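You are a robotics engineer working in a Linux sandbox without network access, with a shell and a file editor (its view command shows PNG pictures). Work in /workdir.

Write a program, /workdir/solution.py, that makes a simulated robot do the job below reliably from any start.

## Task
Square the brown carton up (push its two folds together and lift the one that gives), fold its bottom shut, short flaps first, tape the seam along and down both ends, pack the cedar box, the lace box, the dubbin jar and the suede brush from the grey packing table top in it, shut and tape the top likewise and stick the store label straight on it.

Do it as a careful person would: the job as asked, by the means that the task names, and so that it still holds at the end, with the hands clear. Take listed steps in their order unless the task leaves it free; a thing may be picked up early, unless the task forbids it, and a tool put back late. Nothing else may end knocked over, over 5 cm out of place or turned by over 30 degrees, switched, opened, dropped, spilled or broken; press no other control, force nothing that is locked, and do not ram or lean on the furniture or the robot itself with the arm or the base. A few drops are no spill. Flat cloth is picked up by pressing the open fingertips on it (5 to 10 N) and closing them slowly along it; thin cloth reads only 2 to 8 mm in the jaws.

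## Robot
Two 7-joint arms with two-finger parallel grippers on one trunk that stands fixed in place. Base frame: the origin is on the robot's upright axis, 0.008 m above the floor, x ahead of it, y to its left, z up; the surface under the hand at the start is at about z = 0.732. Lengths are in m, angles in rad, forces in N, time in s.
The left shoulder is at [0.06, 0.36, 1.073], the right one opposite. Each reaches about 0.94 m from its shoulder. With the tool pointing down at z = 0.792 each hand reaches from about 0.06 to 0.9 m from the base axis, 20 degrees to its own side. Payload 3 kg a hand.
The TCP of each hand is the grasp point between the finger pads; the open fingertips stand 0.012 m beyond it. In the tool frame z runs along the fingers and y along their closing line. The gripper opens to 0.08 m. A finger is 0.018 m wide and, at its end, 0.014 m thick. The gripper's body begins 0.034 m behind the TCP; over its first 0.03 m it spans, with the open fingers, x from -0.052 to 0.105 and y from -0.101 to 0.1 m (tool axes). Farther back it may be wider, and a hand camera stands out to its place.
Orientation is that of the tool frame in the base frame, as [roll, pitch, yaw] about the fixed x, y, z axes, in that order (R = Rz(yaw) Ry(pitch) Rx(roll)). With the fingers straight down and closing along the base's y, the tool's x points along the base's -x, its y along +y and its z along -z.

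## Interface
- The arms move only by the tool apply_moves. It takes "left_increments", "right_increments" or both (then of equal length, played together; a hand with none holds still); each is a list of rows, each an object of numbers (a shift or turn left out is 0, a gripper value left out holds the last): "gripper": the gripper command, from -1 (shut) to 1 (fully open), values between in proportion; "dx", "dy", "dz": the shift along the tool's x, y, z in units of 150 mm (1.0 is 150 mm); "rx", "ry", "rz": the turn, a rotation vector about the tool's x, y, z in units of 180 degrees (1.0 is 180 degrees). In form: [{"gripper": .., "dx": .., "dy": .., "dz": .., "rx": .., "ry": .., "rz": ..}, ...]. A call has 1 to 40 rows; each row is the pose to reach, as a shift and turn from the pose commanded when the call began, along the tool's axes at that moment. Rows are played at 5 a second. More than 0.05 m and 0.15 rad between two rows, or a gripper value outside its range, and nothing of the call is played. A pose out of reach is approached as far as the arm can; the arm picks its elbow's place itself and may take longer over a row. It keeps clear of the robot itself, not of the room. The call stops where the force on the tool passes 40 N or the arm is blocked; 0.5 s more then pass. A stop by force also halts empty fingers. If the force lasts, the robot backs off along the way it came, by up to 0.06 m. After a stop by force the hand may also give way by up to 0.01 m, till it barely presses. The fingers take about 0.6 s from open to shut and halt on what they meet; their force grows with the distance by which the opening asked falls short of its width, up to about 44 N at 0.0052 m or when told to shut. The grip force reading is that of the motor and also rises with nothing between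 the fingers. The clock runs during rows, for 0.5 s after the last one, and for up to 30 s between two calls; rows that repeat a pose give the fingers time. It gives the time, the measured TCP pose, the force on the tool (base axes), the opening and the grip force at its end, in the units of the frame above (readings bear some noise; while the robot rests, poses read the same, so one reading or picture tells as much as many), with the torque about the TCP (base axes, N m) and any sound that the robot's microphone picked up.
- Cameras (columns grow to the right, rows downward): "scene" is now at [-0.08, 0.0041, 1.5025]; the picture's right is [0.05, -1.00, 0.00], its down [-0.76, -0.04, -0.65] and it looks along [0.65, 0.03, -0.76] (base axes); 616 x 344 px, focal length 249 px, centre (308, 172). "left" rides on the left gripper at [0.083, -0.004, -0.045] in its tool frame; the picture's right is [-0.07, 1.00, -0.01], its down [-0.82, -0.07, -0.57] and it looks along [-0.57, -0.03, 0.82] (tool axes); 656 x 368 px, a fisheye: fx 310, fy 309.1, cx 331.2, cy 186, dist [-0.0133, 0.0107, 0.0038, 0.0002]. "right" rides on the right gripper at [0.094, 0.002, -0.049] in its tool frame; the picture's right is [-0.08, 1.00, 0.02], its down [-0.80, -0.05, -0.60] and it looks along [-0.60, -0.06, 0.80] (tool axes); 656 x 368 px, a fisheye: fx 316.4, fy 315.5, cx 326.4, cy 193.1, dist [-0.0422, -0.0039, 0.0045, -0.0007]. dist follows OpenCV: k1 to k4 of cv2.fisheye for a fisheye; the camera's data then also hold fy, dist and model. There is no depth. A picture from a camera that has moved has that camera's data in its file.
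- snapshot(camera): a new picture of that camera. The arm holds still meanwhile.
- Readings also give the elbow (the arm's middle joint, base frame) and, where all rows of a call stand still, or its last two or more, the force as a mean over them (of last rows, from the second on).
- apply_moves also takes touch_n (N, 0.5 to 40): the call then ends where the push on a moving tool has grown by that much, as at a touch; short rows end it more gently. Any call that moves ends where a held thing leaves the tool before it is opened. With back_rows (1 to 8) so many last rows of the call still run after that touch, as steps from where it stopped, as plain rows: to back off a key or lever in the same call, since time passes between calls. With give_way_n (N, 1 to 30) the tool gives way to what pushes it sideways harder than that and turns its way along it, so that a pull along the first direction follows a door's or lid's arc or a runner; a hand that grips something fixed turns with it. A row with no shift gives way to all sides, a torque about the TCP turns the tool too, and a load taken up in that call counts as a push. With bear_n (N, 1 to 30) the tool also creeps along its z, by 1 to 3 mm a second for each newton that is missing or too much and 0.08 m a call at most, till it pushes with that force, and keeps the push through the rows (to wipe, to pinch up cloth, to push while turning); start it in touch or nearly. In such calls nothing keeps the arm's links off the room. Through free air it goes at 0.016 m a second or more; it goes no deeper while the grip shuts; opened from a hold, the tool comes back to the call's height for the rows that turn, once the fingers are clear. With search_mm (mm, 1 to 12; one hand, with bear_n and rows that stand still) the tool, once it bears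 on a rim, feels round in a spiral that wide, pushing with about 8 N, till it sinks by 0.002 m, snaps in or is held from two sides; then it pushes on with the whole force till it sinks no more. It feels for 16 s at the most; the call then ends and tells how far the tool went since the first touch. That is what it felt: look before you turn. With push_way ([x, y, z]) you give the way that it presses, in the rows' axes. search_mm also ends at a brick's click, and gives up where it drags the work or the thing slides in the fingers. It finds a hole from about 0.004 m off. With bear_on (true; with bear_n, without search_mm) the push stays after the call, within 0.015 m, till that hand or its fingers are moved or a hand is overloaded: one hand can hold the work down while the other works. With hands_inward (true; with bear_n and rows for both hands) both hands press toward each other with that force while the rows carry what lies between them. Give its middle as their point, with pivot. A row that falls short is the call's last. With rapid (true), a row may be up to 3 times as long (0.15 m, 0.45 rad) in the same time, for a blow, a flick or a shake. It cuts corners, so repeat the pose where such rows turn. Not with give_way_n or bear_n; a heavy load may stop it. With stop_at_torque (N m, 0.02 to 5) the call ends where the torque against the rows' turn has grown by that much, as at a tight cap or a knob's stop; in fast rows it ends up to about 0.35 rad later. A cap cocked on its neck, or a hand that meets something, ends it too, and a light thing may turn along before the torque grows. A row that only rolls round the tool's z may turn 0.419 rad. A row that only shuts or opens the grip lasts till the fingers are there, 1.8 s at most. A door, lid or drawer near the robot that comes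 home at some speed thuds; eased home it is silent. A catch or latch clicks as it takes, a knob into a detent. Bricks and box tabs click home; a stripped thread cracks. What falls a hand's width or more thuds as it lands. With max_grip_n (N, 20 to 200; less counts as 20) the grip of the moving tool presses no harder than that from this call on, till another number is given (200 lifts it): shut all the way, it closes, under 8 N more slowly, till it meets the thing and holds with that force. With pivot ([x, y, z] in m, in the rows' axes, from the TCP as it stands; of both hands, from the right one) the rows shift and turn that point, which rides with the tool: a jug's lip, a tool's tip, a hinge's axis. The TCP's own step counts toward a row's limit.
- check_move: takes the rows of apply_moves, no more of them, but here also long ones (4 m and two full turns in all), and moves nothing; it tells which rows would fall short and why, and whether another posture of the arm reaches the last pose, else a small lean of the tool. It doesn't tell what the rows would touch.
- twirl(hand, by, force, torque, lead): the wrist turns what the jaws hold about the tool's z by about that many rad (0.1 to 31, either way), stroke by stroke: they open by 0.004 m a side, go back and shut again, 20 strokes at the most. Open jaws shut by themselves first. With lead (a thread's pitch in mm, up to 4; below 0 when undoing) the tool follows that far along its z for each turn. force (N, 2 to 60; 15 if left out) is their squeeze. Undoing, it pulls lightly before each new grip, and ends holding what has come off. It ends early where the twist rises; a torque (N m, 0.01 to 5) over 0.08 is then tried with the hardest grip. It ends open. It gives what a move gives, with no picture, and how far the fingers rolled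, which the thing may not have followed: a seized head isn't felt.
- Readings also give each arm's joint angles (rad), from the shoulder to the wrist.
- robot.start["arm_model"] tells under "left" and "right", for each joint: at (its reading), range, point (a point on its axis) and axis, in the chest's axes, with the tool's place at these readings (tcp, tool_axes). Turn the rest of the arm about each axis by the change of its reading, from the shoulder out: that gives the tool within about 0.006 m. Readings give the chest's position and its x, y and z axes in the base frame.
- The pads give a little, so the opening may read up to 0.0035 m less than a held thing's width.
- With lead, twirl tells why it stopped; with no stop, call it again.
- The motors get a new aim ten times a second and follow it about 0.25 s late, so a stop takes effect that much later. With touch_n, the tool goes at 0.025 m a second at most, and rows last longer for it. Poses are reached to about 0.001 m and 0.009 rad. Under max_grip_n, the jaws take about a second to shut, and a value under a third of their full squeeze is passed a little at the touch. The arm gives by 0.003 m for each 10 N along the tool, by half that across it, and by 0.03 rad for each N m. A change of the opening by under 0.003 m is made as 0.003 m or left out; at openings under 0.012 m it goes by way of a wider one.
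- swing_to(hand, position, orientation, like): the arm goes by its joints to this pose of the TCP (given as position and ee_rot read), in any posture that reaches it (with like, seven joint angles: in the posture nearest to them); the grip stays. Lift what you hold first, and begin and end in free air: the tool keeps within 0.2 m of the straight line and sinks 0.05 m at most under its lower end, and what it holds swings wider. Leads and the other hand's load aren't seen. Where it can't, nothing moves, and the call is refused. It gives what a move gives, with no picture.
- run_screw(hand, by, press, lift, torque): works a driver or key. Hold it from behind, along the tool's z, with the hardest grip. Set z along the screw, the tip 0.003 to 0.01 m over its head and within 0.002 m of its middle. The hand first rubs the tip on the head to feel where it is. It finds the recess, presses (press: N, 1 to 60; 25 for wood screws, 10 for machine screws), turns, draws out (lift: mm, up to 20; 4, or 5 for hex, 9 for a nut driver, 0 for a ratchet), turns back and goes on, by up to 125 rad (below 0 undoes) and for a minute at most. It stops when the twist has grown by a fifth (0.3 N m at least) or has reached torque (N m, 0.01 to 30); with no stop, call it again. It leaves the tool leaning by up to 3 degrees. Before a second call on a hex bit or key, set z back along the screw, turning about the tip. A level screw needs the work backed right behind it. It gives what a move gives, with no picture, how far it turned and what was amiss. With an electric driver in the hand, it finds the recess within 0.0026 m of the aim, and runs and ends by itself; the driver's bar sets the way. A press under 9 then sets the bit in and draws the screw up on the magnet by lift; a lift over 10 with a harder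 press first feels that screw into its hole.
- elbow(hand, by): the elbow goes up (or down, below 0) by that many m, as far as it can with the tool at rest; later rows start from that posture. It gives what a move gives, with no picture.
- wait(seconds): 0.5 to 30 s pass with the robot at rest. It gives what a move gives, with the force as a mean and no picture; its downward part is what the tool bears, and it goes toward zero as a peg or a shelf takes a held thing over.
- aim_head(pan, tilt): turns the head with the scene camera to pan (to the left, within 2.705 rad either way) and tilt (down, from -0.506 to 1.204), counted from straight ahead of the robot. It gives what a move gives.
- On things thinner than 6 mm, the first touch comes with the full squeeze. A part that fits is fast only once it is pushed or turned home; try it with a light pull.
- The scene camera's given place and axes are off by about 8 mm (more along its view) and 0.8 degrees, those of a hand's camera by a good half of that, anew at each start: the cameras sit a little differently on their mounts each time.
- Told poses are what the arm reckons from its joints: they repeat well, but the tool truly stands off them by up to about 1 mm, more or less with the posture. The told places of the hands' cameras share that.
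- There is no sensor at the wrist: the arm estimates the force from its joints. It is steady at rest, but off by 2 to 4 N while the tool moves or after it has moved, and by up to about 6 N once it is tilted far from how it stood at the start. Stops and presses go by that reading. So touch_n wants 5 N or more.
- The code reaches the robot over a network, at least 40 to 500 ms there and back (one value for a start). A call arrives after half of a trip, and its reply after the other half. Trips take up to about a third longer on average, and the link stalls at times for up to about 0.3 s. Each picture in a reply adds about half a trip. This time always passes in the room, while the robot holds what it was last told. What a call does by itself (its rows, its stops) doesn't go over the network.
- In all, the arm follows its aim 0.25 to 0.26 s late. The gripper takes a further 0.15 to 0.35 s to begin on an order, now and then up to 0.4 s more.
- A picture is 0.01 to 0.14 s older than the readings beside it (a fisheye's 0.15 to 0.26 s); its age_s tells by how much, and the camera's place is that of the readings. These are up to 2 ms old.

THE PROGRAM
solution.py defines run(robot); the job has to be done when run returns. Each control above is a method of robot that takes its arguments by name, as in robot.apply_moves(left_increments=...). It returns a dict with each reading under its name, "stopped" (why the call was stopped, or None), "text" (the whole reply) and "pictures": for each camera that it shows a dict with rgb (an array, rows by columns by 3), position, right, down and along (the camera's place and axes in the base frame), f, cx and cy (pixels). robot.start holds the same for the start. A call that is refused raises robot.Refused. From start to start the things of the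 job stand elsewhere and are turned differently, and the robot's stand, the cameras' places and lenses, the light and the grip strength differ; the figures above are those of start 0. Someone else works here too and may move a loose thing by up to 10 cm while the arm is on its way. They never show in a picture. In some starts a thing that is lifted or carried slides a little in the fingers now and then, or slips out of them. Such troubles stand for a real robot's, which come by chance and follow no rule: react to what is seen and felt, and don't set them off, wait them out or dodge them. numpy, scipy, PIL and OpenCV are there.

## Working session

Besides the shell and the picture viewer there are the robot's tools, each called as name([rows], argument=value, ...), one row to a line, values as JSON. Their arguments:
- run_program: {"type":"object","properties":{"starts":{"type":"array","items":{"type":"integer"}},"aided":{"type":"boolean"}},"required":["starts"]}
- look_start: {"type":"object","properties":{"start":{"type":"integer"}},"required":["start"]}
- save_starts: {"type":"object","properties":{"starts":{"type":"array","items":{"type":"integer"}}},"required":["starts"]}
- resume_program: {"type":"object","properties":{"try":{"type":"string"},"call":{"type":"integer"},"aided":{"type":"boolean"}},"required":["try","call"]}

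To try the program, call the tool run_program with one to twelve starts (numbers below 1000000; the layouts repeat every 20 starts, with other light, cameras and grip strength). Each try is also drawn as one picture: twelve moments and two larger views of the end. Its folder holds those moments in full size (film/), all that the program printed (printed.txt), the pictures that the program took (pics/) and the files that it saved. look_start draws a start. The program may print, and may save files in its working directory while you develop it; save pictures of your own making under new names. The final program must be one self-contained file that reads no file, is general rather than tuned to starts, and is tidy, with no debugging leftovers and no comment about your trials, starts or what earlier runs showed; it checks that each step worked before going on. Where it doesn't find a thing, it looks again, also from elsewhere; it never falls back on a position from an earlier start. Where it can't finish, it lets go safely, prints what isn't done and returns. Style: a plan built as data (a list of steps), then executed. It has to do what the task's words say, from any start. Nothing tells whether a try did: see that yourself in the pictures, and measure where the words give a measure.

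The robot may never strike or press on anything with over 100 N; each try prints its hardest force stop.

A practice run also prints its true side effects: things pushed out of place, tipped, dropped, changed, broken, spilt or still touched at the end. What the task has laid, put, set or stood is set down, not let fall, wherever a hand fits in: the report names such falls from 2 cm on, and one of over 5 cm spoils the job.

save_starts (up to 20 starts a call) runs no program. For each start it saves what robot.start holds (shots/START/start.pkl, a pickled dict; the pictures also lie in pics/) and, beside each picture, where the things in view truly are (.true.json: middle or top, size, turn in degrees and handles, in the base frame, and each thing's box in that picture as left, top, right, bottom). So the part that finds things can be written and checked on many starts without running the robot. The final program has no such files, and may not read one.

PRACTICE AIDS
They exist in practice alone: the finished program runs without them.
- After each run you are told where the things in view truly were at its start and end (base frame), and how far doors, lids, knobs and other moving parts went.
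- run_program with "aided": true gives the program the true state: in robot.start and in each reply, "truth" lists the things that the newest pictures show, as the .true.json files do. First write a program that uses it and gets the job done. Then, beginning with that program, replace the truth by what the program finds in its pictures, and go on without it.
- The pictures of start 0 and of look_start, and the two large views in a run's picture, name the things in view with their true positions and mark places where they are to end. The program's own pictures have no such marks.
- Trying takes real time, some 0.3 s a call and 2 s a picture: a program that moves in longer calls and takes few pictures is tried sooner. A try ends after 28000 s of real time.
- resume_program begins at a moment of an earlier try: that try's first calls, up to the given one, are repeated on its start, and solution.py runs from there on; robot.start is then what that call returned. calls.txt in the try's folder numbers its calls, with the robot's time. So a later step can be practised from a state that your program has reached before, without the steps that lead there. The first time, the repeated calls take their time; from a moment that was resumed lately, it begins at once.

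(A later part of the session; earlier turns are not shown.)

```bash
cd /workdir && cat src/30_poses.py src/40_camera.py
```

```text
# ---------------------------------------------------------------- where the hands go

TIP = 0.011      # from the TCP to the fingertips


def fingertip(point, R, width, edge=0, side=0.0):
    """The pose that puts the fingertips on a point: edge 1 is their camera side, -1 the other."""
    return Pose(point - R @ [0.009 * edge, side, TIP], R, width)


def at_folds(flat, a, b, tilt_a, tilt_b):
    """Both hands against the folds of the lying carton, which are at a and b (along, up)."""
    return tuple(fingertip(flat(along - FLAT_LENGTH / 2, 0, up), leaning(inward, tilt, -inward), 0, edge=-1)
                 for (along, up), tilt, inward in ((a, tilt_a, flat.e), (b, tilt_b, -flat.e)))


def prising(flat, angle, squeeze, up=0.0):
    """The folds pushed together and the right one lifted, till the walls stand at that angle."""
    return at_folds(flat, (squeeze / 2, up + 0.0022),
                    (LONG + SHORT * cos(angle) - squeeze / 2, up + 0.002 + SHORT * sin(angle)), 7, 12)


def overbending(flat, angle, slope, tilt_a, tilt_b, squeeze, lift):
    """The open carton between the hands, with the line between its folds rising at that slope."""
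    diagonal = np.array([LONG + SHORT * cos(angle), SHORT * sin(angle)])
    rocked = max(heading(diagonal) - slope, 0)
    a = np.array([LONG - LONG * cos(rocked), LONG * sin(rocked) + lift + 0.0023])
    b = a + (np.linalg.norm(diagonal) - squeeze) * np.array([cos(slope), sin(slope)])
    return at_folds(flat, a, b, tilt_a, tilt_b)


def upending(tube, height, angle, lift, width=0):
    """The right hand on the upper bottom flap of the lying tube, which is tipped up by that angle."""
    turn = rot(-tube.e, angle)
    middle = tube(0, 0, TUBE_LENGTH / 2 * sin(angle) + (height / 2 + 0.002) * cos(angle) + lift)
    return Pose(middle + turn @ (-(TUBE_LENGTH / 2 - 0.02) * tube.s + height / 2 * Z),
                turn @ pointing(tube.s, tube.e), width)


def on_flap(crease, inward, angle, radius, off):
    """A point off the outer face of a flap that is folded inward by that angle."""
    return crease + radius * (sin(angle) * inward + cos(angle) * Z) + off * (sin(angle) * Z - cos(angle) * inward)


def on_bottom_short_flaps(rim, angle, off=0.0, up=0.0):
    """Both hands on the short flaps of the carton that stands crosswise, leaning out past its upright long flaps."""
    return tuple(Pose(on_flap(rim(end * LONG / 2, -0.008, up - BOARD), -end * rim.e, angle, 0.042, 0.0175 + off),
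                      leaning(-end * rim.e, 42, -rim.s), 0) for end in (-1, 1))


def on_top_short_flaps(rim, angle, off=0.0, up=0.0):
    """The left hand on the far short flap and the right on the near one, equally far from the creases."""
    poses = []
    for end, tilt in ((1, 10), (-1, 40)):
        inward = -end * rim.e
        R = leaning(inward, tilt, end * rim.s)
        bulk = 0.014 * abs((cos(angle) * inward - sin(angle) * Z) @ R[:, 1])
        radius = np.interp(angle, [0, 30, 80], [0.068 - 0.014 * sin(tilt), 0.066 - 0.014 * sin(tilt + 30), 0.043])
        poses.append(fingertip(on_flap(rim(end * LONG / 2, 0, up - BOARD), inward, angle, radius, bulk + off), R, 0))
    return tuple(poses)


def holding_short_flaps(rim, up):
    return Pose(rim(0, 0.04, up + 0.002), pointing(-Z, rim.s), JAW_LIMIT)


def on_long_flap(rim, hand, angle, up=0.0, by_edge=False):
    """A hand on the long flap on its side. The right one ends nearly upright, to hold the carton.

    An empty carton would slide from a plain push, so there the sloping fingertips press on the flap's edge.
    """
    inward = -SIDE[hand] * rim.s
    e, last_tilt = {'left': (0.0, 33), 'right': (0.03, 13)}[hand]
    tilt = np.interp(angle, [-25, 0, 57, 90] if by_edge else [-20, 20, 57, 90], [33 * by_edge, 33, 33, last_tilt])
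    R = leaning(inward, tilt, -inward)
    off = BOARD + 0.018 * sin(max(0, angle + tilt - 90))
    if by_edge:
        radius, off = np.interp(angle, [0, 12, 35, 55, 90], [0.083, 0.079, 0.077, 0.072, 0.06]), off * ramp(angle, 0, 40)
    else:
        radius = np.interp(angle, [-25, -10, 50, 90], [FLAP, 0.066, 0.066, 0.055])
    point = on_flap(rim(e, SIDE[hand] * SHORT / 2, up), inward, angle, radius, off)
    return fingertip(point + R[:, 2] * TIP * ramp(angle, -10, -25), R, JAW_LIMIT, edge=-1)


def holding_long_flaps(face, up, width):
    return fingertip(face(-0.07, 0, up), leaning(face.e, 10, -face.e), width, edge=1)


def pressing(face, e, s, up, width=0, tilt=10):
    """The left fingertips on the carton's upper face."""
    return fingertip(face(e, s, up), leaning(-face.s, tilt, face.s), width, edge=1)


def spreading(rim, angle, radius=0.062):
    """Both hands inside the long flaps, which are bent outward by that angle."""
    return tuple(Pose(on_flap(rim(0, side * SHORT / 2), side * rim.s, angle, radius, 0.017),
                      leaning(-side * rim.s, 8, side * rim.s), 0) for side in (1, -1))


def holding_gun(origin, axes):
    return Pose(origin + axes @ GUN_GRIP, axes @ upright(180))


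def taping(face, e, up, pitch):
    """The gun over the seam, nose down by that pitch, with the roller's axle at (e, up)."""
    axes = rot(face.s, pitch) @ np.column_stack([face.e, Z, -face.s])
    return holding_gun(face(e, 0, up) - axes @ GUN_ROLLER, axes)


def clamping(place, angle, below, squeeze, lift):
    """Both hands against the long walls, that far below the taped face, with the carton turned over by that angle."""
    half = (RIM_ON_FLAPS + BOARD) / 2
    turn, tilt = rot(place.s, angle), 13 * (1 - angle / 90)
    middle = place(0, 0, (LONG / 2 + BOARD) * abs(sin(angle)) + half * abs(cos(angle)) + lift)
    edge = -1 if tilt > 0 else 1
    poses = []
    for inward in (-place.s, place.s):
        point = -0.05 * place.e + (half - below - 0.009 * edge) * Z - inward * (SHORT / 2 + BOARD + 0.001 - squeeze)
        poses.append(fingertip(middle + turn @ point, turn @ leaning(inward, 90 - tilt, -Z), JAW_LIMIT, edge))
    return tuple(poses)


def reaching_in(place, roll, tilt, e, s, up, width=None):
    """The left hand in the open carton, with its palm lengthwise between the short walls."""
    R = rot(place.s, -roll) @ rot(place.e, tilt) @ pointing(-Z, place.s)
    return Pose(place(e + 0.074 * (R[:, 2] @ place.e), s, up), R, width)


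def gripping(name, place, turn, lean=None):
    """The left hand round one of the goods, with its camera turned by that angle from the thing's length."""
    (_, width, height), (off_middle, depth, packing_lean), _ = GOODS[name]
    along = place.shifted(turn=turn)
    return Pose(along(off_middle, 0, height - depth), leaning(along.e, packing_lean if lean is None else lean, along.e),
                width + 0.024)


def peeling(label, side, out, up, width):
    """The right hand at a front corner of the label, with its lower pad that far to the side and above the feeder."""
    R = leaning(-side * label.s, 57, label.e)
    return Pose(label(0.0355, side * out, FEEDER_HEIGHT + up) + R[:, 1] * np.sign(R[2, 1]) * width / 2, R, width)


def laying_label(face, side, up, width, back=0.0):
    return Pose(face(-side * 0.0355, -0.066 - back, up + width / 2), rot(face.s, 6 * side) @ pointing(face.s, -side * face.e), width)


# ---------------------------------------------------------------- seeing

# How much a pixel is of a tint, from u = (r - g) / mean, w = (g - b) / mean and its light against the table's.
TINTS = {
    'grey': lambda u, w, light: ramp(np.hypot(u, w), 0.11, 0.04) * ramp(light, 0.35, 0.5),
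    'tan': lambda u, w, light: ramp(w, 0.09, 0.22) * ramp(u, -0.06, 0.02) * ramp(u - w, 0.4, 0.2),
    'wood': lambda u, w, light: ramp(w, 0.06, 0.14) * ramp(u, -0.06, 0) * ramp(u - w, 0.3, 0.1) * ramp(light, 0.5, 0.8),
    'orange': lambda u, w, light: ramp(u + w, 0.75, 0.95) * ramp(w, 0.2, 0.35),
    'red': lambda u, w, light: ramp(u - w, 0.06, 0.3) * ramp(u, 0.05, 0.15),
    'scarlet': lambda u, w, light: ramp(u - w, 0.4, 0.7) * ramp(u, 0.4, 0.6),
    'blue': lambda u, w, light: ramp(-u - w, 0.08, 0.3) * ramp(w, 0.05, 0),
    'green': lambda u, w, light: ramp(w - u, 0.1, 0.35) * ramp(u, 0.02, -0.04) * ramp(w, 0, 0.08),
    'dark': lambda u, w, light: ramp(light, 0.85, 0.5) * ramp(np.hypot(u, w), 0.6, 0.35),
}
# Mixes of r, g and b in which a tint stands out against the table, shadows or not.
CONTRASTS = {'tan': (0.4, 0.6, -1), 'red': (1, -1.5, 0.5), 'scarlet': (0.5, -1, 0.5), 'blue': (-0.7, -0.3, 1),
             'green': (-1, 1.5, -0.5), 'white': (0.15, 0.15, 0.15)}


def commonest(hues):
    near = np.linalg.norm(hues[:, None] - hues, axis=2) < 0.025
    return np.median(hues[near[near.sum(1).argmax()]], axis=0)


class Camera:
    """What is learnt about a camera: its mounting error as a shift and a turn (rad), and the hue it gives to grey."""

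    def __init__(self, doubt):
        self.doubt, self.error, self.hue = np.repeat(doubt, 3), np.zeros(6), None


class View:
    """One picture, with the pose of the hand that carried the camera."""

    def __init__(self, camera, picture, tool=None):
        self.camera, self.tool, self.layers = camera, tool, {}
        self.told_position = np.array(picture['position'], float)
        self.told_axes = np.array([picture['right'], picture['down'], picture['along']], float)
        self.focal = np.array([picture['f'], picture.get('fy', picture['f'])], float)
        self.centre = np.array([picture['cx'], picture['cy']], float)
        self.fisheye = np.r_[1, picture['dist']][::-1] if picture.get('model') == 'fisheye' else None
        self.rgb = cv2.GaussianBlur(np.asarray(picture['rgb'], np.float32), (0, 0), 0.6) + 1
        hues, light = self.rgb / self.rgb.mean(2, keepdims=True), self.rgb.mean(2)
        if camera.hue is None:
            pixels = self.pixels(patch(0.3, 1.0, TABLE_HEIGHT, e=0.6, count=(15, 40)))
            column, row = pixels[self.shows(pixels)].astype(int).T
            camera.hue = commonest(np.vstack([np.ones(3), *(hue for hue in hues[row, column] if np.ptp(hue) < 0.3)]))
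        grey = (np.abs(hues - camera.hue).max(2) < 0.04) & (light > 50)
        self.rgb /= camera.hue * np.median(np.append(light[grey], 150))

    @property
    def position(self):
        return self.told_position + self.camera.error[:3] @ self.told_axes

    @property
    def axes(self):
        return cv2.Rodrigues(self.camera.error[3:])[0] @ self.told_axes

    def pixels(self, points):
        q = (np.asarray(points, float) - self.position) @ self.axes.T
        if self.fisheye is None:
            return q[..., :2] / np.maximum(q[..., 2:], 0.01) * self.focal + self.centre
        off_axis = np.arctan2(np.hypot(q[..., 0], q[..., 1]), q[..., 2])[..., None]
        radius = off_axis * np.polyval(self.fisheye, np.minimum(off_axis, 1.2) ** 2)
        return unit(q[..., :2]) * radius * self.focal + self.centre

    def shows(self, pixels, margin=1):
        inside = ((pixels > margin) & (pixels < np.array(self.rgb.shape[1::-1]) - 1 - margin)).all(-1)
        if self.fisheye is None:
            return inside
        return inside & (np.linalg.norm(pixels - self.centre, axis=-1) < 0.46 * self.rgb.shape[1] - margin)

    def tint(self, name):
        if name not in self.layers:
            r, g, b = cv2.split(self.rgb)
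            light = (r + g + b) / 3 + 0.02
            self.layers[name] = TINTS[name]((r - g) / light, (g - b) / light, light)
        return self.layers[name]

    def contrast(self, name):
        return np.maximum(self.rgb @ np.float32(CONTRASTS[name]), -0.02)


def sample(image, pixels):
    return ndimage.map_coordinates(image, [pixels[..., 1], pixels[..., 0]], order=1, mode='nearest')


def tint_at(views, tint, points):
    """How much of that tint the views see at these points; nearer views count for more."""
    total, weights = 0, 1e-9
    for view in views:
        pixels = view.pixels(points)
        sight = view.position - points
        weight = view.shows(pixels) * np.abs(sight[..., 2]) / np.linalg.norm(sight, axis=-1) ** 3
        total, weights = total + weight * sample(view.tint(tint), pixels), weights + weight
    return total / weights


def search(views, marks, around, reach, turns, cell, allowed=None):
    """The place within reach (e, s) of another that best shows the marks (tint, weight, points), and its score."""
    pad = int(max(np.linalg.norm(points[:, :2], axis=1).max() for _, _, points in marks) / cell) + 1
    e, s = (np.arange(-int(r / cell) - pad, int(r / cell) + pad + 1) * cell for r in reach)
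    maps = {key: tint_at(views, key[0], around.world(lattice(e, s, key[1]))).astype(np.float32)
            for key in {(tint, points[0, 2]) for tint, _, points in marks}}
    rows, columns = len(e) - 2 * pad, len(s) - 2 * pad
    barred = 0 if allowed is None else 10 * ~allowed(around.world(lattice(e[pad:-pad], s[pad:-pad])))
    best = (None, -np.inf)
    for turn in turns:
        score = np.zeros((rows, columns), np.float32)
        for tint, weight, points in marks:
            for i, j, _ in np.rint(points @ rot(Z, turn).T / cell).astype(int) + pad:
                score += weight / len(points) * maps[tint, points[0, 2]][i:i + rows, j:j + columns]
        score = cv2.GaussianBlur(score, (0, 0), 0.6) - barred
        i, j = np.unravel_index(score.argmax(), score.shape)
        if score[i, j] > best[1]:
            best = (around.shifted(e[i + pad], s[j + pad], turn=turn), float(score[i, j]))
    return best


def outline(view, solids, points, tangents, screens):
    """Which edge points lie on the solids' outline in that view, and the outward normals in the picture."""
    eye = view.position
    pixel = unit(np.cross(tangents, points - eye)) * np.linalg.norm(points - eye, axis=1)[:, None] / view.focal[0]
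    covered = np.isfinite(first_hit(solids, eye, points + np.reshape([-2.5, -0.2, 0.2, 2.5], (4, 1, 1)) * pixel))
    outward = (covered[0] & ~covered[2] & ~covered[3]) * 1.0 - (covered[3] & ~covered[1] & ~covered[0])
    pixels = view.pixels(points)
    chosen = np.flatnonzero((outward != 0) & view.shows(pixels, 4))
    if view.tool is not None:
        screens = screens + [view.tool.world(solid) for solid in fingers(view.tool.width, 0.003)]
    chosen = chosen[first_hit(screens, eye, points[chosen]) > 1]
    return chosen, unit(view.pixels(points + outward[:, None] * pixel) - pixels)[chosen]


def nearest_edges(image, pixels, normals, span):
    """How many pixels outward of each point the image falls off most sharply, and whether it does at all."""
    offsets = np.arange(-round(span) - 1.5, round(span) + 1.6, 0.5)
    lines = pixels[:, None] + offsets[:, None] * normals[:, None]
    profile = sum(sample(image, lines + shift * (normals[:, None, ::-1] * [1, -1])) for shift in (-1.2, 0, 1.2)) / 3
    fall, offsets = profile[:, :-4] - profile[:, 4:], offsets[2:-2]
    peaks = (fall[:, 1:-1] >= fall[:, :-2]) & (fall[:, 1:-1] > fall[:, 2:])
    best = (peaks * fall[:, 1:-1] * np.exp(-0.5 * (offsets[1:-1] / span) ** 2)).argmax(1) + 1
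    before, peak, after = (fall[np.arange(len(best)), best + k] for k in (-1, 0, 1))
    shift = np.clip((after - before) / np.maximum(2 * peak - before - after, 1e-6), -1, 1) / 4
    return offsets[best] + shift, peak > max(0.025, 0.25 * np.percentile(peak, 75))


Fit = namedtuple('Fit', 'values agreement')


def fit_outline(views, shape, guess, doubt, tint, screens=(), spans=(0.02, 0.012, 0.006, 0.003, 0.002), loose=()):
    """Tune the values of shape(values), a list of solids, till their outline lies on the edges in the views.

    doubt tells how far each guess may be off. The errors of the loose cameras are tuned too.
    """
    doubts = np.concatenate([doubt, *(camera.doubt for camera in loose)])
    prior = np.r_[guess, np.zeros(6 * len(loose))]
    state = np.concatenate([guess, *(camera.error for camera in loose)])

    def corners_at(state):
        for camera, error in zip(loose, state[len(guess):].reshape(-1, 6)):
            camera.error = error
        return corners_of(shape(state[:len(guess)]))

    a, b, share = edge_samples(shape(guess), np.ptp(corners_at(state), axis=0).max() / 30)
    agreement = 0.0
    for span in spans:
        corners, solids, matches = corners_at(state), shape(state[:len(guess)]), []
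        points = corners[a] + share * (corners[b] - corners[a])
        for view in views:
            chosen, normals = outline(view, solids, points, corners[b] - corners[a], list(screens))
            if len(chosen) > 3:
                scale = view.focal[0] / np.linalg.norm(points.mean(0) - view.position)
                pixels = view.pixels(points[chosen])
                offsets, found = nearest_edges(view.contrast(tint), pixels, normals, max(2.0, span * scale))
                matches.append((view, chosen, normals, pixels + offsets[:, None] * normals, found, max(0.6, span * scale / 4)))
        if not matches:
            break

        def misses(state):
            corners = corners_at(state)
            points = corners[a] + share * (corners[b] - corners[a])
            return np.concatenate([((view.pixels(points[chosen]) - targets) * normals).sum(1)
                                   for view, chosen, normals, targets, _, _ in matches])

        miss, found = misses(state), np.concatenate([m[4] for m in matches])
        leeway = np.concatenate([np.full(len(m[1]), m[5]) for m in matches])
        slopes = np.column_stack([(misses(state + 0.01 * nudge) - miss) / 0.01 for nudge in np.diag(doubts)])
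        change = np.zeros(len(state))
        for widening in (4, 3, 2, 1.5, 1, 1):
            weights = found / (1 + ((miss + slopes @ change) / (widening * leeway)) ** 2) ** 2
            change = -np.linalg.solve(slopes.T @ (weights[:, None] * slopes) + np.eye(len(state)),
                                      slopes.T @ (weights * miss) + (state - prior) / doubts)
        state = state + change * doubts
        agreement = float(np.mean(found & (np.abs(misses(state)) < 1.5)))
    return Fit(state[:len(guess)], agreement)
```

```bash
cd /workdir && cat src/45_shapes.py src/50_layout.py src/55_bench.py
```

```text
# ---------------------------------------------------------------- what things look like

def fingers(width, margin=0.0):
    """The two fingers in the tool frame."""
    inner, half = width / 2 - margin, 0.0095 + margin
    section = [(inner, TIP + margin), (inner + 0.014 + 2 * margin, TIP + margin), (inner + 0.024 + 2 * margin, -0.036), (inner, -0.036)]
    return [prism([(-half, side * y, z) for y, z in section], (2 * half, 0, 0)) for side in (1, -1)]


@functools.lru_cache(None)
def hand_points(width):
    """Points that outline a hand in the tool frame: fingers, palm, plug, camera and wrist."""
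    return wireframe(fingers(width) + [block(0.042, 0.204, -0.06, foot=-0.035), block(0.06, 0.204, -0.105, foot=-0.06),
                                       block(0.024, 0.03, -0.09, -0.04, foot=-0.045),
                                       block(0.04, 0.034, -0.09, 0.099, foot=-0.052), drum(0.05, -0.27, foot=-0.105)])


def carton_panels(angle, lower, upper):
    """Walls and flaps about the carton's middle, with the long walls along x and the creases between them along z.

    angle is that between the walls. lower and upper tell how far the flaps are folded in, in the order -y, +x, +y, -x.
    """
    slant = SHORT / 2 * np.array([cos(angle), sin(angle), 0])
    corners = [-LONG / 2 * X - slant, LONG / 2 * X - slant, LONG / 2 * X + slant, -LONG / 2 * X + slant]
    panels = []
    for k, (start, end) in enumerate(zip(corners, corners[1:] + corners[:1])):
        along = unit(end - start)
        out = np.array([along[1], -along[0], 0])
        crease, slot = WALL / 2 - BOARD * (k % 2), (0.001, 0.004)[k % 2] * along
        panels.append(prism([start - crease * Z, end - crease * Z, end + crease * Z, start + crease * Z], BOARD * out))
        for up, fold in ((-Z, lower[k]), (Z, upper[k])):
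            a, b = start + slot + crease * up, end - slot + crease * up
            reach = (FLAP - 0.001) * (cos(fold) * up - sin(fold) * out)
            panels.append(prism([a, b, b + reach, a + reach], BOARD * (cos(fold) * out + sin(fold) * up)))
    return panels


def lying_carton(angle):
    middle = (BOARD + SHORT / 2 * sin(angle)) * Z
    return [panel[..., [0, 2, 1]] + middle for panel in carton_panels(angle, [0] * 4, [0] * 4)]


def standing_carton(rim, angle, flaps):
    lower = [0 if rim == RIM_ON_FLAPS else 90] * 4
    return [panel + (rim - WALL / 2) * Z for panel in carton_panels(angle, lower, flaps)]


def box_kind(tint, length, width, height):
    return Kind([(tint, 1, border(length - 0.005, width - 0.005, height)),
                 (tint, -0.5, patch(length - 0.03, width - 0.03, height)),
                 (tint, -1, border(length + 0.05, width + 0.05, height))],
                0.005, 180, 0.12, [block(length, width, height)], tint)


def store_box_kind(tint):
    return Kind([(tint, 1, patch(0.21, 0.28, 0.138)), (tint, -1, patch(0.15, 0.37, 0.138, count=(5, 2))),
                 (tint, 1, patch(0, 0.28, 0.012, e=-0.115, count=(1, 8))),
                 (tint, -1, patch(0, 0.28, 0, e=-0.135, count=(1, 8)))],
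                0.012, 50, 0.6, [block(0.24, 0.31, 0.14)])


def leaflet_marks(up, weight, *lefts):
    return 'tan', weight, lattice(up * cos(63), lefts, up * sin(63))[0]


# How a thing is found and what room it takes: its marks, the grain and the turns of the search for them, the least
# score that counts, its solids, and the tint and the solids (if others) whose outline tells its place exactly.
Kind = namedtuple('Kind', 'marks cell sweep least solids tint outline', defaults=[None, None])
KINDS = {
    'table': Kind(
        [('grey', 1, patch(0, TABLE_WIDTH - 0.04, 0, e=0.02, count=(1, 30))),
         ('grey', -1, patch(0, TABLE_WIDTH - 0.04, 0, e=-0.035, count=(1, 30))),
         ('grey', 0.5, patch(0.3, TABLE_WIDTH - 0.04, 0, e=0.17, count=(8, 2))),
         ('grey', -0.5, patch(0.3, TABLE_WIDTH + 0.04, 0, e=0.17, count=(8, 2)))],
        0.016, 70, 0.3, []),
    'blue store box': store_box_kind('blue'),
    'green store box': store_box_kind('green'),
    'leaflet': Kind(
        [leaflet_marks(0.05, 1, 0.125, 0.1, 0.075, -0.065, -0.1, -0.135), leaflet_marks(0.05, -1, 0.18, 0.02, -0.02, -0.18),
         leaflet_marks(0.0, -0.5, 0.1, 0, -0.1), leaflet_marks(0.095, -0.5, 0.15, 0.05, -0.12, -0.15),
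         leaflet_marks(0.135, 1, 0.15, 0.05, -0.05), leaflet_marks(0.225, 0.5, 0.15, 0.05, -0.05, -0.15)],
        0.012, 70, 0.8, [prism([(0, -0.21, 0), (0.195, -0.21, 0), (0.136, -0.21, 0.268)], 0.42 * Y)], 'white'),
    'flat carton': Kind(
        [('tan', 1, patch(0.33, 0.21, FLAT_THICKNESS, count=(7, 5))),
         ('tan', -1, border(0.41, 0.29, FLAT_THICKNESS, count=(10, 8)))],
        0.015, 180, 0.5, lying_carton(2), 'tan'),
    'tape gun': Kind(
        [('scarlet', 1, ring(0.025, 0.056, 0.036, 0.009)), ('orange', 1, ring(0.046, 0.056, 0.036, 0.009)),
         ('scarlet', 1, patch(0.11, 0.008, 0.044, -0.09, -0.017, (8, 2)))],
        0.008, 360, 1.2,
        [drum(0.055, GUN_WIDTH, 0.036, 0.009), block(0.135, 0.022, 0.044, -0.087, -0.017), block(0.09, 0.04, 0.055, 0.11, -0.043)],
        'scarlet', [drum(0.037, 0.056, 0.036, 0.009, 0.055), block(0.13, 0.022, 0.044, -0.088, -0.017, 0.014)]),
    'label': Kind(
        [('dark', 1, patch(0.02, 0.09, FEEDER_HEIGHT, e=-0.068)), ('dark', 1, patch(0.07, 0.088, FEEDER_HEIGHT, -0.04, 0, (5, 2))),
         ('grey', 1, patch(0.05, 0.045, FEEDER_HEIGHT, e=0.012)), ('green', 0.5, patch(0.004, 0.045, FEEDER_HEIGHT, -0.033, 0, (2, 6)))],
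        0.007, 360, 1.2, [block(0.115, 0.12, FEEDER_HEIGHT, e=-0.04)],
        'white', [block(LABEL_LENGTH, LABEL_WIDTH, FEEDER_HEIGHT, foot=FEEDER_HEIGHT - 0.0005)]),
    'cedar box': box_kind('red', *GOODS['cedar box'].size),
    'lace box': box_kind('blue', *GOODS['lace box'].size),
    'dubbin jar': Kind(
        [('green', 1, ring(0.021, 0.044)), ('green', -1, ring(0.055, 0.044))],
        0.005, 1, 0.25, [drum(0.026, 0.044)], 'green'),
    'suede brush': Kind(
        [('wood', 1, patch(0.09, 0.022, 0.032, count=(8, 3))), ('wood', -1, border(0.145, 0.08, 0.032))],
        0.005, 180, 0.35, [block(*GOODS['suede brush'].size)], 'tan', [block(0.108, 0.035, 0.03, foot=0.014)]),
}


def find(name, views, around, reach, allowed=None, screens=()):
    """Where the views show that thing within reach (e, s) of a place, or None."""
    kind = KINDS[name]
    step = np.degrees(2 * kind.cell / max(np.linalg.norm(points[:, :2], axis=1).max() for _, _, points in kind.marks))
    place, _ = search(views, kind.marks, around, reach, np.arange(-kind.sweep / 2, kind.sweep / 2, step), kind.cell, allowed)
    place, score = search(views, kind.marks, place, [3 * kind.cell] * 2, np.linspace(-step, step, 9), kind.cell / 2)
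    if score < kind.least:
        return None
    if kind.tint:
        fit = fit_outline(views, lambda v: Place(v[:3], v[3]).put(kind.outline or kind.solids), place.values,
                          [0.02, 0.02, 0.0002, 8], kind.tint, screens, spans=(2 * kind.cell, kind.cell, 0.003, 0.002))
        place = Place(fit.values[:3], fit.values[3])
        place.info = (score, fit.agreement)  # DEV
    else: place.info = (score, 0)  # DEV
    return place


# ---------------------------------------------------------------- making room

SHOULDER = {hand: np.array([0.06, 0.36 * SIDE[hand], 1.073]) for hand in HANDS}
ARM_FOLDED, ARM_STRETCHED = 0.215, 0.712      # from the shoulder to the wrist
TUBE_TURN, STAND_TURN = -60, -90              # of the lying and of the newly stood carton, from the work place
SPREAD = (-55, 0, -55, 0)                     # the top flaps while the carton is packed


def slack(hand, points, directions):
    """How much an arm has to spare, folding or stretching, with its TCP at the points and its fingers along the directions."""
    arm = points - 0.207 * directions - SHOULDER[hand]
    axial = (arm * directions).sum(-1)
    length = np.hypot(axial, np.sqrt((arm ** 2).sum(-1) - axial ** 2) - 0.088)
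    return np.min(np.minimum(length - ARM_FOLDED, ARM_STRETCHED - length))


def slack_at(place, poses):
    """The least slack of {hand: poses} that are given about the origin and carried out at that place."""
    return min(slack(hand, place.world([pose.p for pose in path]), np.array([pose.R[:, 2] for pose in path]) @ place.axes)
               for hand, path in poses.items())


def ease(hand, pose, solids):
    """The least margin that a pose leaves: to the solids, to the arm's reach and to the stops of the wrist."""
    twist = np.degrees(tip_and_twist(hand, pose.R)[2])
    from_middle = abs(twist - heading(pose.p - SHOULDER[hand]) - 180 + 45 * SIDE[hand])
    from_stop = min(164 - from_middle, abs(wrap(twist - WRIST_STOP[hand])))
    return min(clearance(pose.world(hand_points(pose.width)), solids), slack(hand, pose.p, pose.R[:, 2]), from_stop / 1000)


def underside(*clouds):
    """Of many points, the lowest over each small square of the table."""
    points = np.vstack(clouds)
    points = points[np.argsort(points[:, 2])]
    return points[np.unique(np.rint(points[:, :2] / 0.015), axis=0, return_index=True)[1]]


def swept(poses):
    return [pose.world(hand_points(pose.width or 0)) for path in poses.values() for pose in path]


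def on_table(table, points):
    """How far points lie inside the table's front and side edges."""
    local = table.local(points)
    return np.minimum(local[..., 0], TABLE_WIDTH / 2 - np.abs(local[..., 1]))


def lack(margin, wanted):
    return (np.maximum(wanted - np.asarray(margin), 0) / 0.01) ** 2


def squaring_needs():
    """The poses that squaring up takes, and the room, about the flat carton."""
    pairs = [prising(ORIGIN, 2, -0.02), prising(ORIGIN, 2, 0.012), prising(ORIGIN, 45, 0),
             overbending(ORIGIN, 90, 0, 25, 12, 0, 0), overbending(ORIGIN, 130, 0, 42, 12, 0, 0)]
    poses = dict(zip(HANDS, zip(*pairs)))
    return poses, underside(patch(FLAT_LENGTH, TUBE_LENGTH, 0, count=(13, 9)), *swept(poses))


@functools.lru_cache(None)
def working_needs():
    """The poses that all later steps take, and the room, about the work place."""
    rim, tube = ORIGIN.shifted(z=RIM_UPRIGHT), ORIGIN.shifted(turn=TUBE_TURN)
    pairs = [clamping(ORIGIN, angle, below, squeeze, 0) for below, angles in ((0.025, range(0, 91, 15)), (0.088, range(90, 181, 15)))
             for angle in angles for squeeze in (0, -0.015)]
    pairs += [prising(tube.shifted(0.04), 62, -0.03), spreading(rim, 105)]
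    pairs += [tuple(on_long_flap(rim, hand, -80) for hand in HANDS)]
    pairs += [on_top_short_flaps(rim, angle, 0.02) for angle in (0, 119)]
    guns = [taping(ORIGIN.shifted(z=height + BOARD), *stage) for height in (RIM_ON_FLAPS, RIM_UPRIGHT)
            for stage in ((0.14, -0.055, 88), (0.14, 0.03, 88), (0.02, 0.012, 88), (-0.11, 0.012, 40), (-0.14, -0.05, 35))]
    left, right = zip(*pairs)
    poses = {'left': left, 'right': [*right, *guns, upending(tube.shifted(s=-0.05), 0.135, 0, 0)]}
    gun = (wireframe(KINDS['tape gun'].solids) - GUN_GRIP) @ upright(180)
    cartons = [tube.world(wireframe(lying_carton(62))), wireframe(standing_carton(RIM_UPRIGHT, 90, (-105, 0, -105, 0))),
               *(ring(radius, 0, count=32) for radius in np.arange(0.01, 0.17, 0.03))]
    return poses, underside(*swept(poses), *(pose.world(gun) for pose in guns), *cartons)


def sliding_path(start, goal, count=7):
    """The flat carton on its way; it gets clear of its neighbours before most of the turn."""
    return [start.toward(goal, min(1.5 * share, 1), share ** 1.5) for share in np.linspace(0, 1, count)]


def solids_of(things, names):
    return [solid for name in names for solid in things[name].put(KINDS[name].solids)]


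def in_the_way(things, name, room):
    return clearance(room, solids_of(things, [name])) < 0.015


def cheapest(places, first_costs, further_cost):
    """The place of the least whole cost; the further cost is worked out only where it can matter."""
    best, least = None, np.inf
    for k in np.argsort(first_costs)[:600]:
        if first_costs[k] >= least:
            break
        cost = first_costs[k] + further_cost(places[k])
        if cost < least:
            best, least = places[k], cost
    return best


def choose_work_place(things):
    table, (poses, room) = things['table'], working_needs()
    fixtures = solids_of(things, FIXTURES)
    places = [Place((x, y, table.origin[2]), yaw)
              for x in np.arange(0.44, 0.65, 0.01) for y in np.arange(0.02, 0.34, 0.01) for yaw in (-6, -3, 0, 4)]
    costs = [lack(slack_at(place, poses), 0.025) + lack(on_table(table, place.world(patch(LONG, SHORT, 0))).min(), 0.02)
             + 8 * np.linalg.norm(place.origin[:2] - (0.55, 0.08)) + 0.03 * abs(place.yaw) for place in places]
    return cheapest(places, costs, lambda place: lack(clearance(place.world(room), fixtures), 0.03)
                    + 0.3 * sum(in_the_way(things, name, place.world(room)) for name in GOODS))


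def choose_squaring_place(things, work):
    table, flat, (poses, room) = things['table'], things['flat carton'], squaring_needs()
    fixtures, sheet = solids_of(things, FIXTURES), border(FLAT_LENGTH, TUBE_LENGTH, 0.01, (14, 8))
    gap = min(clearance(flat.world(sheet), fixtures), 0.01)
    staying = [name for name in GOODS if not in_the_way(things, name, work.world(working_needs()[1]))]
    places = [flat] + [Place(work(e, s), yaw) for e in np.arange(-0.1, 0.11, 0.02) for s in np.arange(-0.1, 0.15, 0.01)
                       for yaw in range(-120, -59, 10)]
    costs = [lack(slack_at(place, poses), 0.03) + lack(on_table(table, place.world(patch(0.4, WALL, 0))).min(), 0.025)
             + 3 * place.distance(work) + (wrap(place.yaw + 85) / 40) ** 4 + 0.4 * (place is not flat)
             + place.distance(flat) + abs(wrap(place.yaw - flat.yaw)) / 200 for place in places]

    def further_cost(place):
        way = np.vstack([step.world(sheet) for step in sliding_path(flat, place)])
        return (lack(clearance(place.world(room), fixtures), 0.022) + lack(clearance(way, fixtures), gap)
                + 0.3 * sum(in_the_way(things, name, np.vstack([way, place.world(room)])) for name in staying))

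    return cheapest(places, costs, further_cost)


def room_needed(things, squaring, work):
    sheet = patch(FLAT_LENGTH, TUBE_LENGTH, 0, count=(13, 9))
    return underside(work.world(working_needs()[1]), squaring.world(squaring_needs()[1]),
                     *(step.world(sheet) for step in sliding_path(things['flat carton'], squaring)))


def grip_turns(name):
    return range(0, 360, 30 if name == 'dubbin jar' else 180)


def easiest_grip(name, place, solids):
    """The turn of the hand that takes a thing best for packing, and the margin that it leaves."""
    margins = {turn: ease('left', gripping(name, place, turn), solids) for turn in grip_turns(name)}
    turn = max(margins, key=lambda turn: min(margins[turn], 0.02) - abs(wrap(place.yaw + turn - 90)) / 1e5)
    return turn, margins[turn]


def round_open_carton(things, name, work):
    """What stands on the table when a thing's turn to be packed has come."""
    order = list(GOODS)
    return solids_of(things, [*FIXTURES, *order[order.index(name) + 1:]]) + work.put([block(LONG + 0.03, SHORT + 0.15, RIM_UPRIGHT + FLAP)])


def can_stay(things, name, room, work):
    return not in_the_way(things, name, room) and easiest_grip(name, things[name], round_open_carton(things, name, work))[1] > 0.007


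def choose_parking(things, name, room, work, margin):
    """The nearest spot out of the way from which a thing can be packed, with the turn and lean of a grip to get it there."""
    table, place, shape = things['table'], things[name], KINDS[name].solids
    now = solids_of(things, [other for other in things if other != name])
    later, outline_points = round_open_carton(things, name, work), wireframe(shape)
    grips = [(turn, lean) for lean in (8, 0, 20, -15, 32, -30) for turn in grip_turns(name)
             if ease('left', gripping(name, place, turn, lean), now) > margin][:8]
    spots = [table.shifted(e, s, turn=turn) for e in np.arange(0.05, 0.5, 0.02) for s in np.arange(-0.1, 0.56, 0.02)
             for turn in range(0, 360, 30)]
    low = cKDTree(room[room[:, 2] < table.origin[2] + GOODS[name].size[2] + 0.007, :2])
    for spot in sorted(spots, key=lambda spot: spot.distance(place) + abs(wrap(spot.yaw - place.yaw)) / 2000) if grips else ():
        points = spot.world(outline_points)
        if (on_table(table, points).min() > 0.015 + margin and low.query(points[:, :2])[0].min() > 0.022
                and clearance(points, now) > 0.012 + 2 * margin and easiest_grip(name, spot, later)[1] > 0.016):
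            for grip in grips:
                if ease('left', gripping(name, spot, *grip), now) > margin:
                    return spot, grip
    return None


# ---------------------------------------------------------------- the robot at the table

Carton = namedtuple('Carton', 'place angle flaps rim face')


def lookout(hand, forward=0.0, inward=0.0):
    return Pose(np.array([0.38 + forward, (0.47 - inward) * SIDE[hand], 1.15]), upright(180), JAW_LIMIT)


def watching(hand, place):
    """A hand above and beside a place, with its camera turned on it."""
    return Pose(place(z=0.31) + 0.24 * SIDE[hand] * Y, pointing(-Z, SIDE[hand] * Y), JAW_LIMIT)


class Bench:
    """The robot, and what it knows about the things on the table."""

    def __init__(self, robot):
        self.arms = Arms(robot)
        self.cameras = {'left': Camera((0.003, 0.005)), 'right': Camera((0.003, 0.005)), 'scene': Camera((0.006, 0.01))}
        self.things = {}
        self.carton = self.work = self.squaring = None

    def look(self, *names):
        views = []
        for name in names or self.cameras:
            picture = self.arms.call('snapshot', camera=name)['pictures'][name]
            tool = self.arms.pose(name).jaws(self.arms.width(name)) if name in HANDS else None
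            views.append(View(self.cameras[name], picture, tool))
        return views

    def watch(self, place, hands=HANDS):
        self.arms.go({hand: [watching(hand, place)] for hand in hands}, hold=1)
        return self.look(*hands, 'scene')

    def overviews(self, hands=HANDS):
        """Views of the whole table, from one standpoint after another."""
        for forward, inward in ((0, 0), (0.2, 0.1), (0.12, 0.27)):
            self.arms.go({hand: [lookout(hand, forward, inward)] for hand in hands}, hold=1)
            yield self.look(*hands, 'scene')

    def rise(self, *hands):
        """Take hands straight up, clear of all that is on the table."""
        height = self.things['table'].origin[2] + 0.29 if 'table' in self.things else 1.04
        low = {hand: height - self.arms.aim[hand].p[2] for hand in hands if self.arms.aim[hand].p[2] < height}
        if low:
            self.arms.go({hand: [self.arms.aim[hand].moved(up * Z)] for hand, up in low.items()})
            self.arms.settle(*low)

    def find(self, name, views, near=None):
        """Look for a thing near a place or on the whole table, and note where it is."""
        table = self.things['table']
        others = solids_of(self.things, [other for other in self.things if other != name and other not in GOODS])
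        if self.carton:
            others += self.carton.place.put([block(LONG, SHORT, RIM_UPRIGHT)])

        def allowed(points):
            return (on_table(table, points) > 0) & (clearance(points[..., None, :] + 0.004 * Z, others) > 0.005)

        around, reach = (near, (0.13, 0.13)) if near else (table.shifted(0.28), (0.28, TABLE_WIDTH / 2))
        place = find(name, views, around, reach, allowed)
        if place:
            self.things[name] = place
        return place

    def seek(self, name, hands):
        """Look for a thing all over the table."""
        self.rise(*hands)
        if not any(self.find(name, views) for views in self.overviews(hands)):
            raise Trouble(f'the {name} is nowhere to be seen')

    def hover(self, hand, name, viewpoint):
        """Bring a hand over a thing, to viewpoint(place), and find the thing from there."""
        for _ in range(4):
            expected = self.things[name]
            pose = viewpoint(expected)
            self.rise(hand)
            self.arms.move(hand, pose.moved((expected.origin[2] + 0.27 - pose.p[2]) * Z), pose, hold=1)
            place = self.find(name, self.look(hand), near=expected)
            if place is None:
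                self.seek(name, [hand])
            elif place.distance(expected) < 0.02 and abs(wrap(place.yaw - expected.yaw)) < 15:
                return place
        raise Trouble(f'the {name} does not stay where it is seen')

    def see_flat_carton(self):
        last = self.things['flat carton']
        for views in itertools.chain([self.watch(last)], self.overviews()):
            place = find('flat carton', views, last, (0.2, 0.2))
            if place:
                self.things['flat carton'] = place
                return place
        raise Trouble('the flat carton is nowhere to be seen')

    def fit_carton(self, shape, guess, doubt, hands):
        """The place of the carton and the values for which shape(*values) looks like it."""
        last, points = self.carton.place, corners_of(shape(*guess)[::3])
        points = points + 0.012 * unit(points.mean(0) - points)
        marks = [('tan', 1, point[None]) for point in points[::4]]
        for views in itertools.chain([self.watch(last, hands)], self.overviews(hands)):
            for reach in (0, 0.15):
                place = search(views, marks, last, (reach, reach), range(-40, 41, 5), 0.01)[0] if reach else last
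                fit = fit_outline(views, lambda v: Place([v[0], v[1], last.origin[2]], v[2]).put(shape(*v[3:])),
                                  [*place.origin[:2], place.yaw, *guess], [0.02, 0.02, 8, *doubt], 'tan')
                self.fit = fit  # DEV
                if fit.agreement > 0.55:
                    return Place([*fit.values[:2], last.origin[2]], fit.values[2]), fit.values[3:]
        raise Trouble('the carton does not look as it should')

    def see_tube(self):
        place, (angle,) = self.fit_carton(lying_carton, [self.carton.angle], [10], HANDS)
        self.carton = self.carton._replace(place=place, angle=angle)
        return self.carton

    def see_carton(self, rim, flaps, angle=90, hands=HANDS):
        """Measure the standing carton, given the height of its rim and about how its upper flaps stand."""
        place, (angle, *flaps) = self.fit_carton(lambda angle, *flaps: standing_carton(rim, angle, flaps), [angle, *flaps],
                                                 [2 if angle == 90 else 8, *(1 if flap == 90 else 10 for flap in flaps)], hands)
        self.carton = Carton(place, angle, np.array(flaps), place.shifted(z=rim), place.shifted(z=rim + BOARD))
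        return self.carton


def expect(condition, complaint):
    if not condition:
        raise Trouble(complaint)
```

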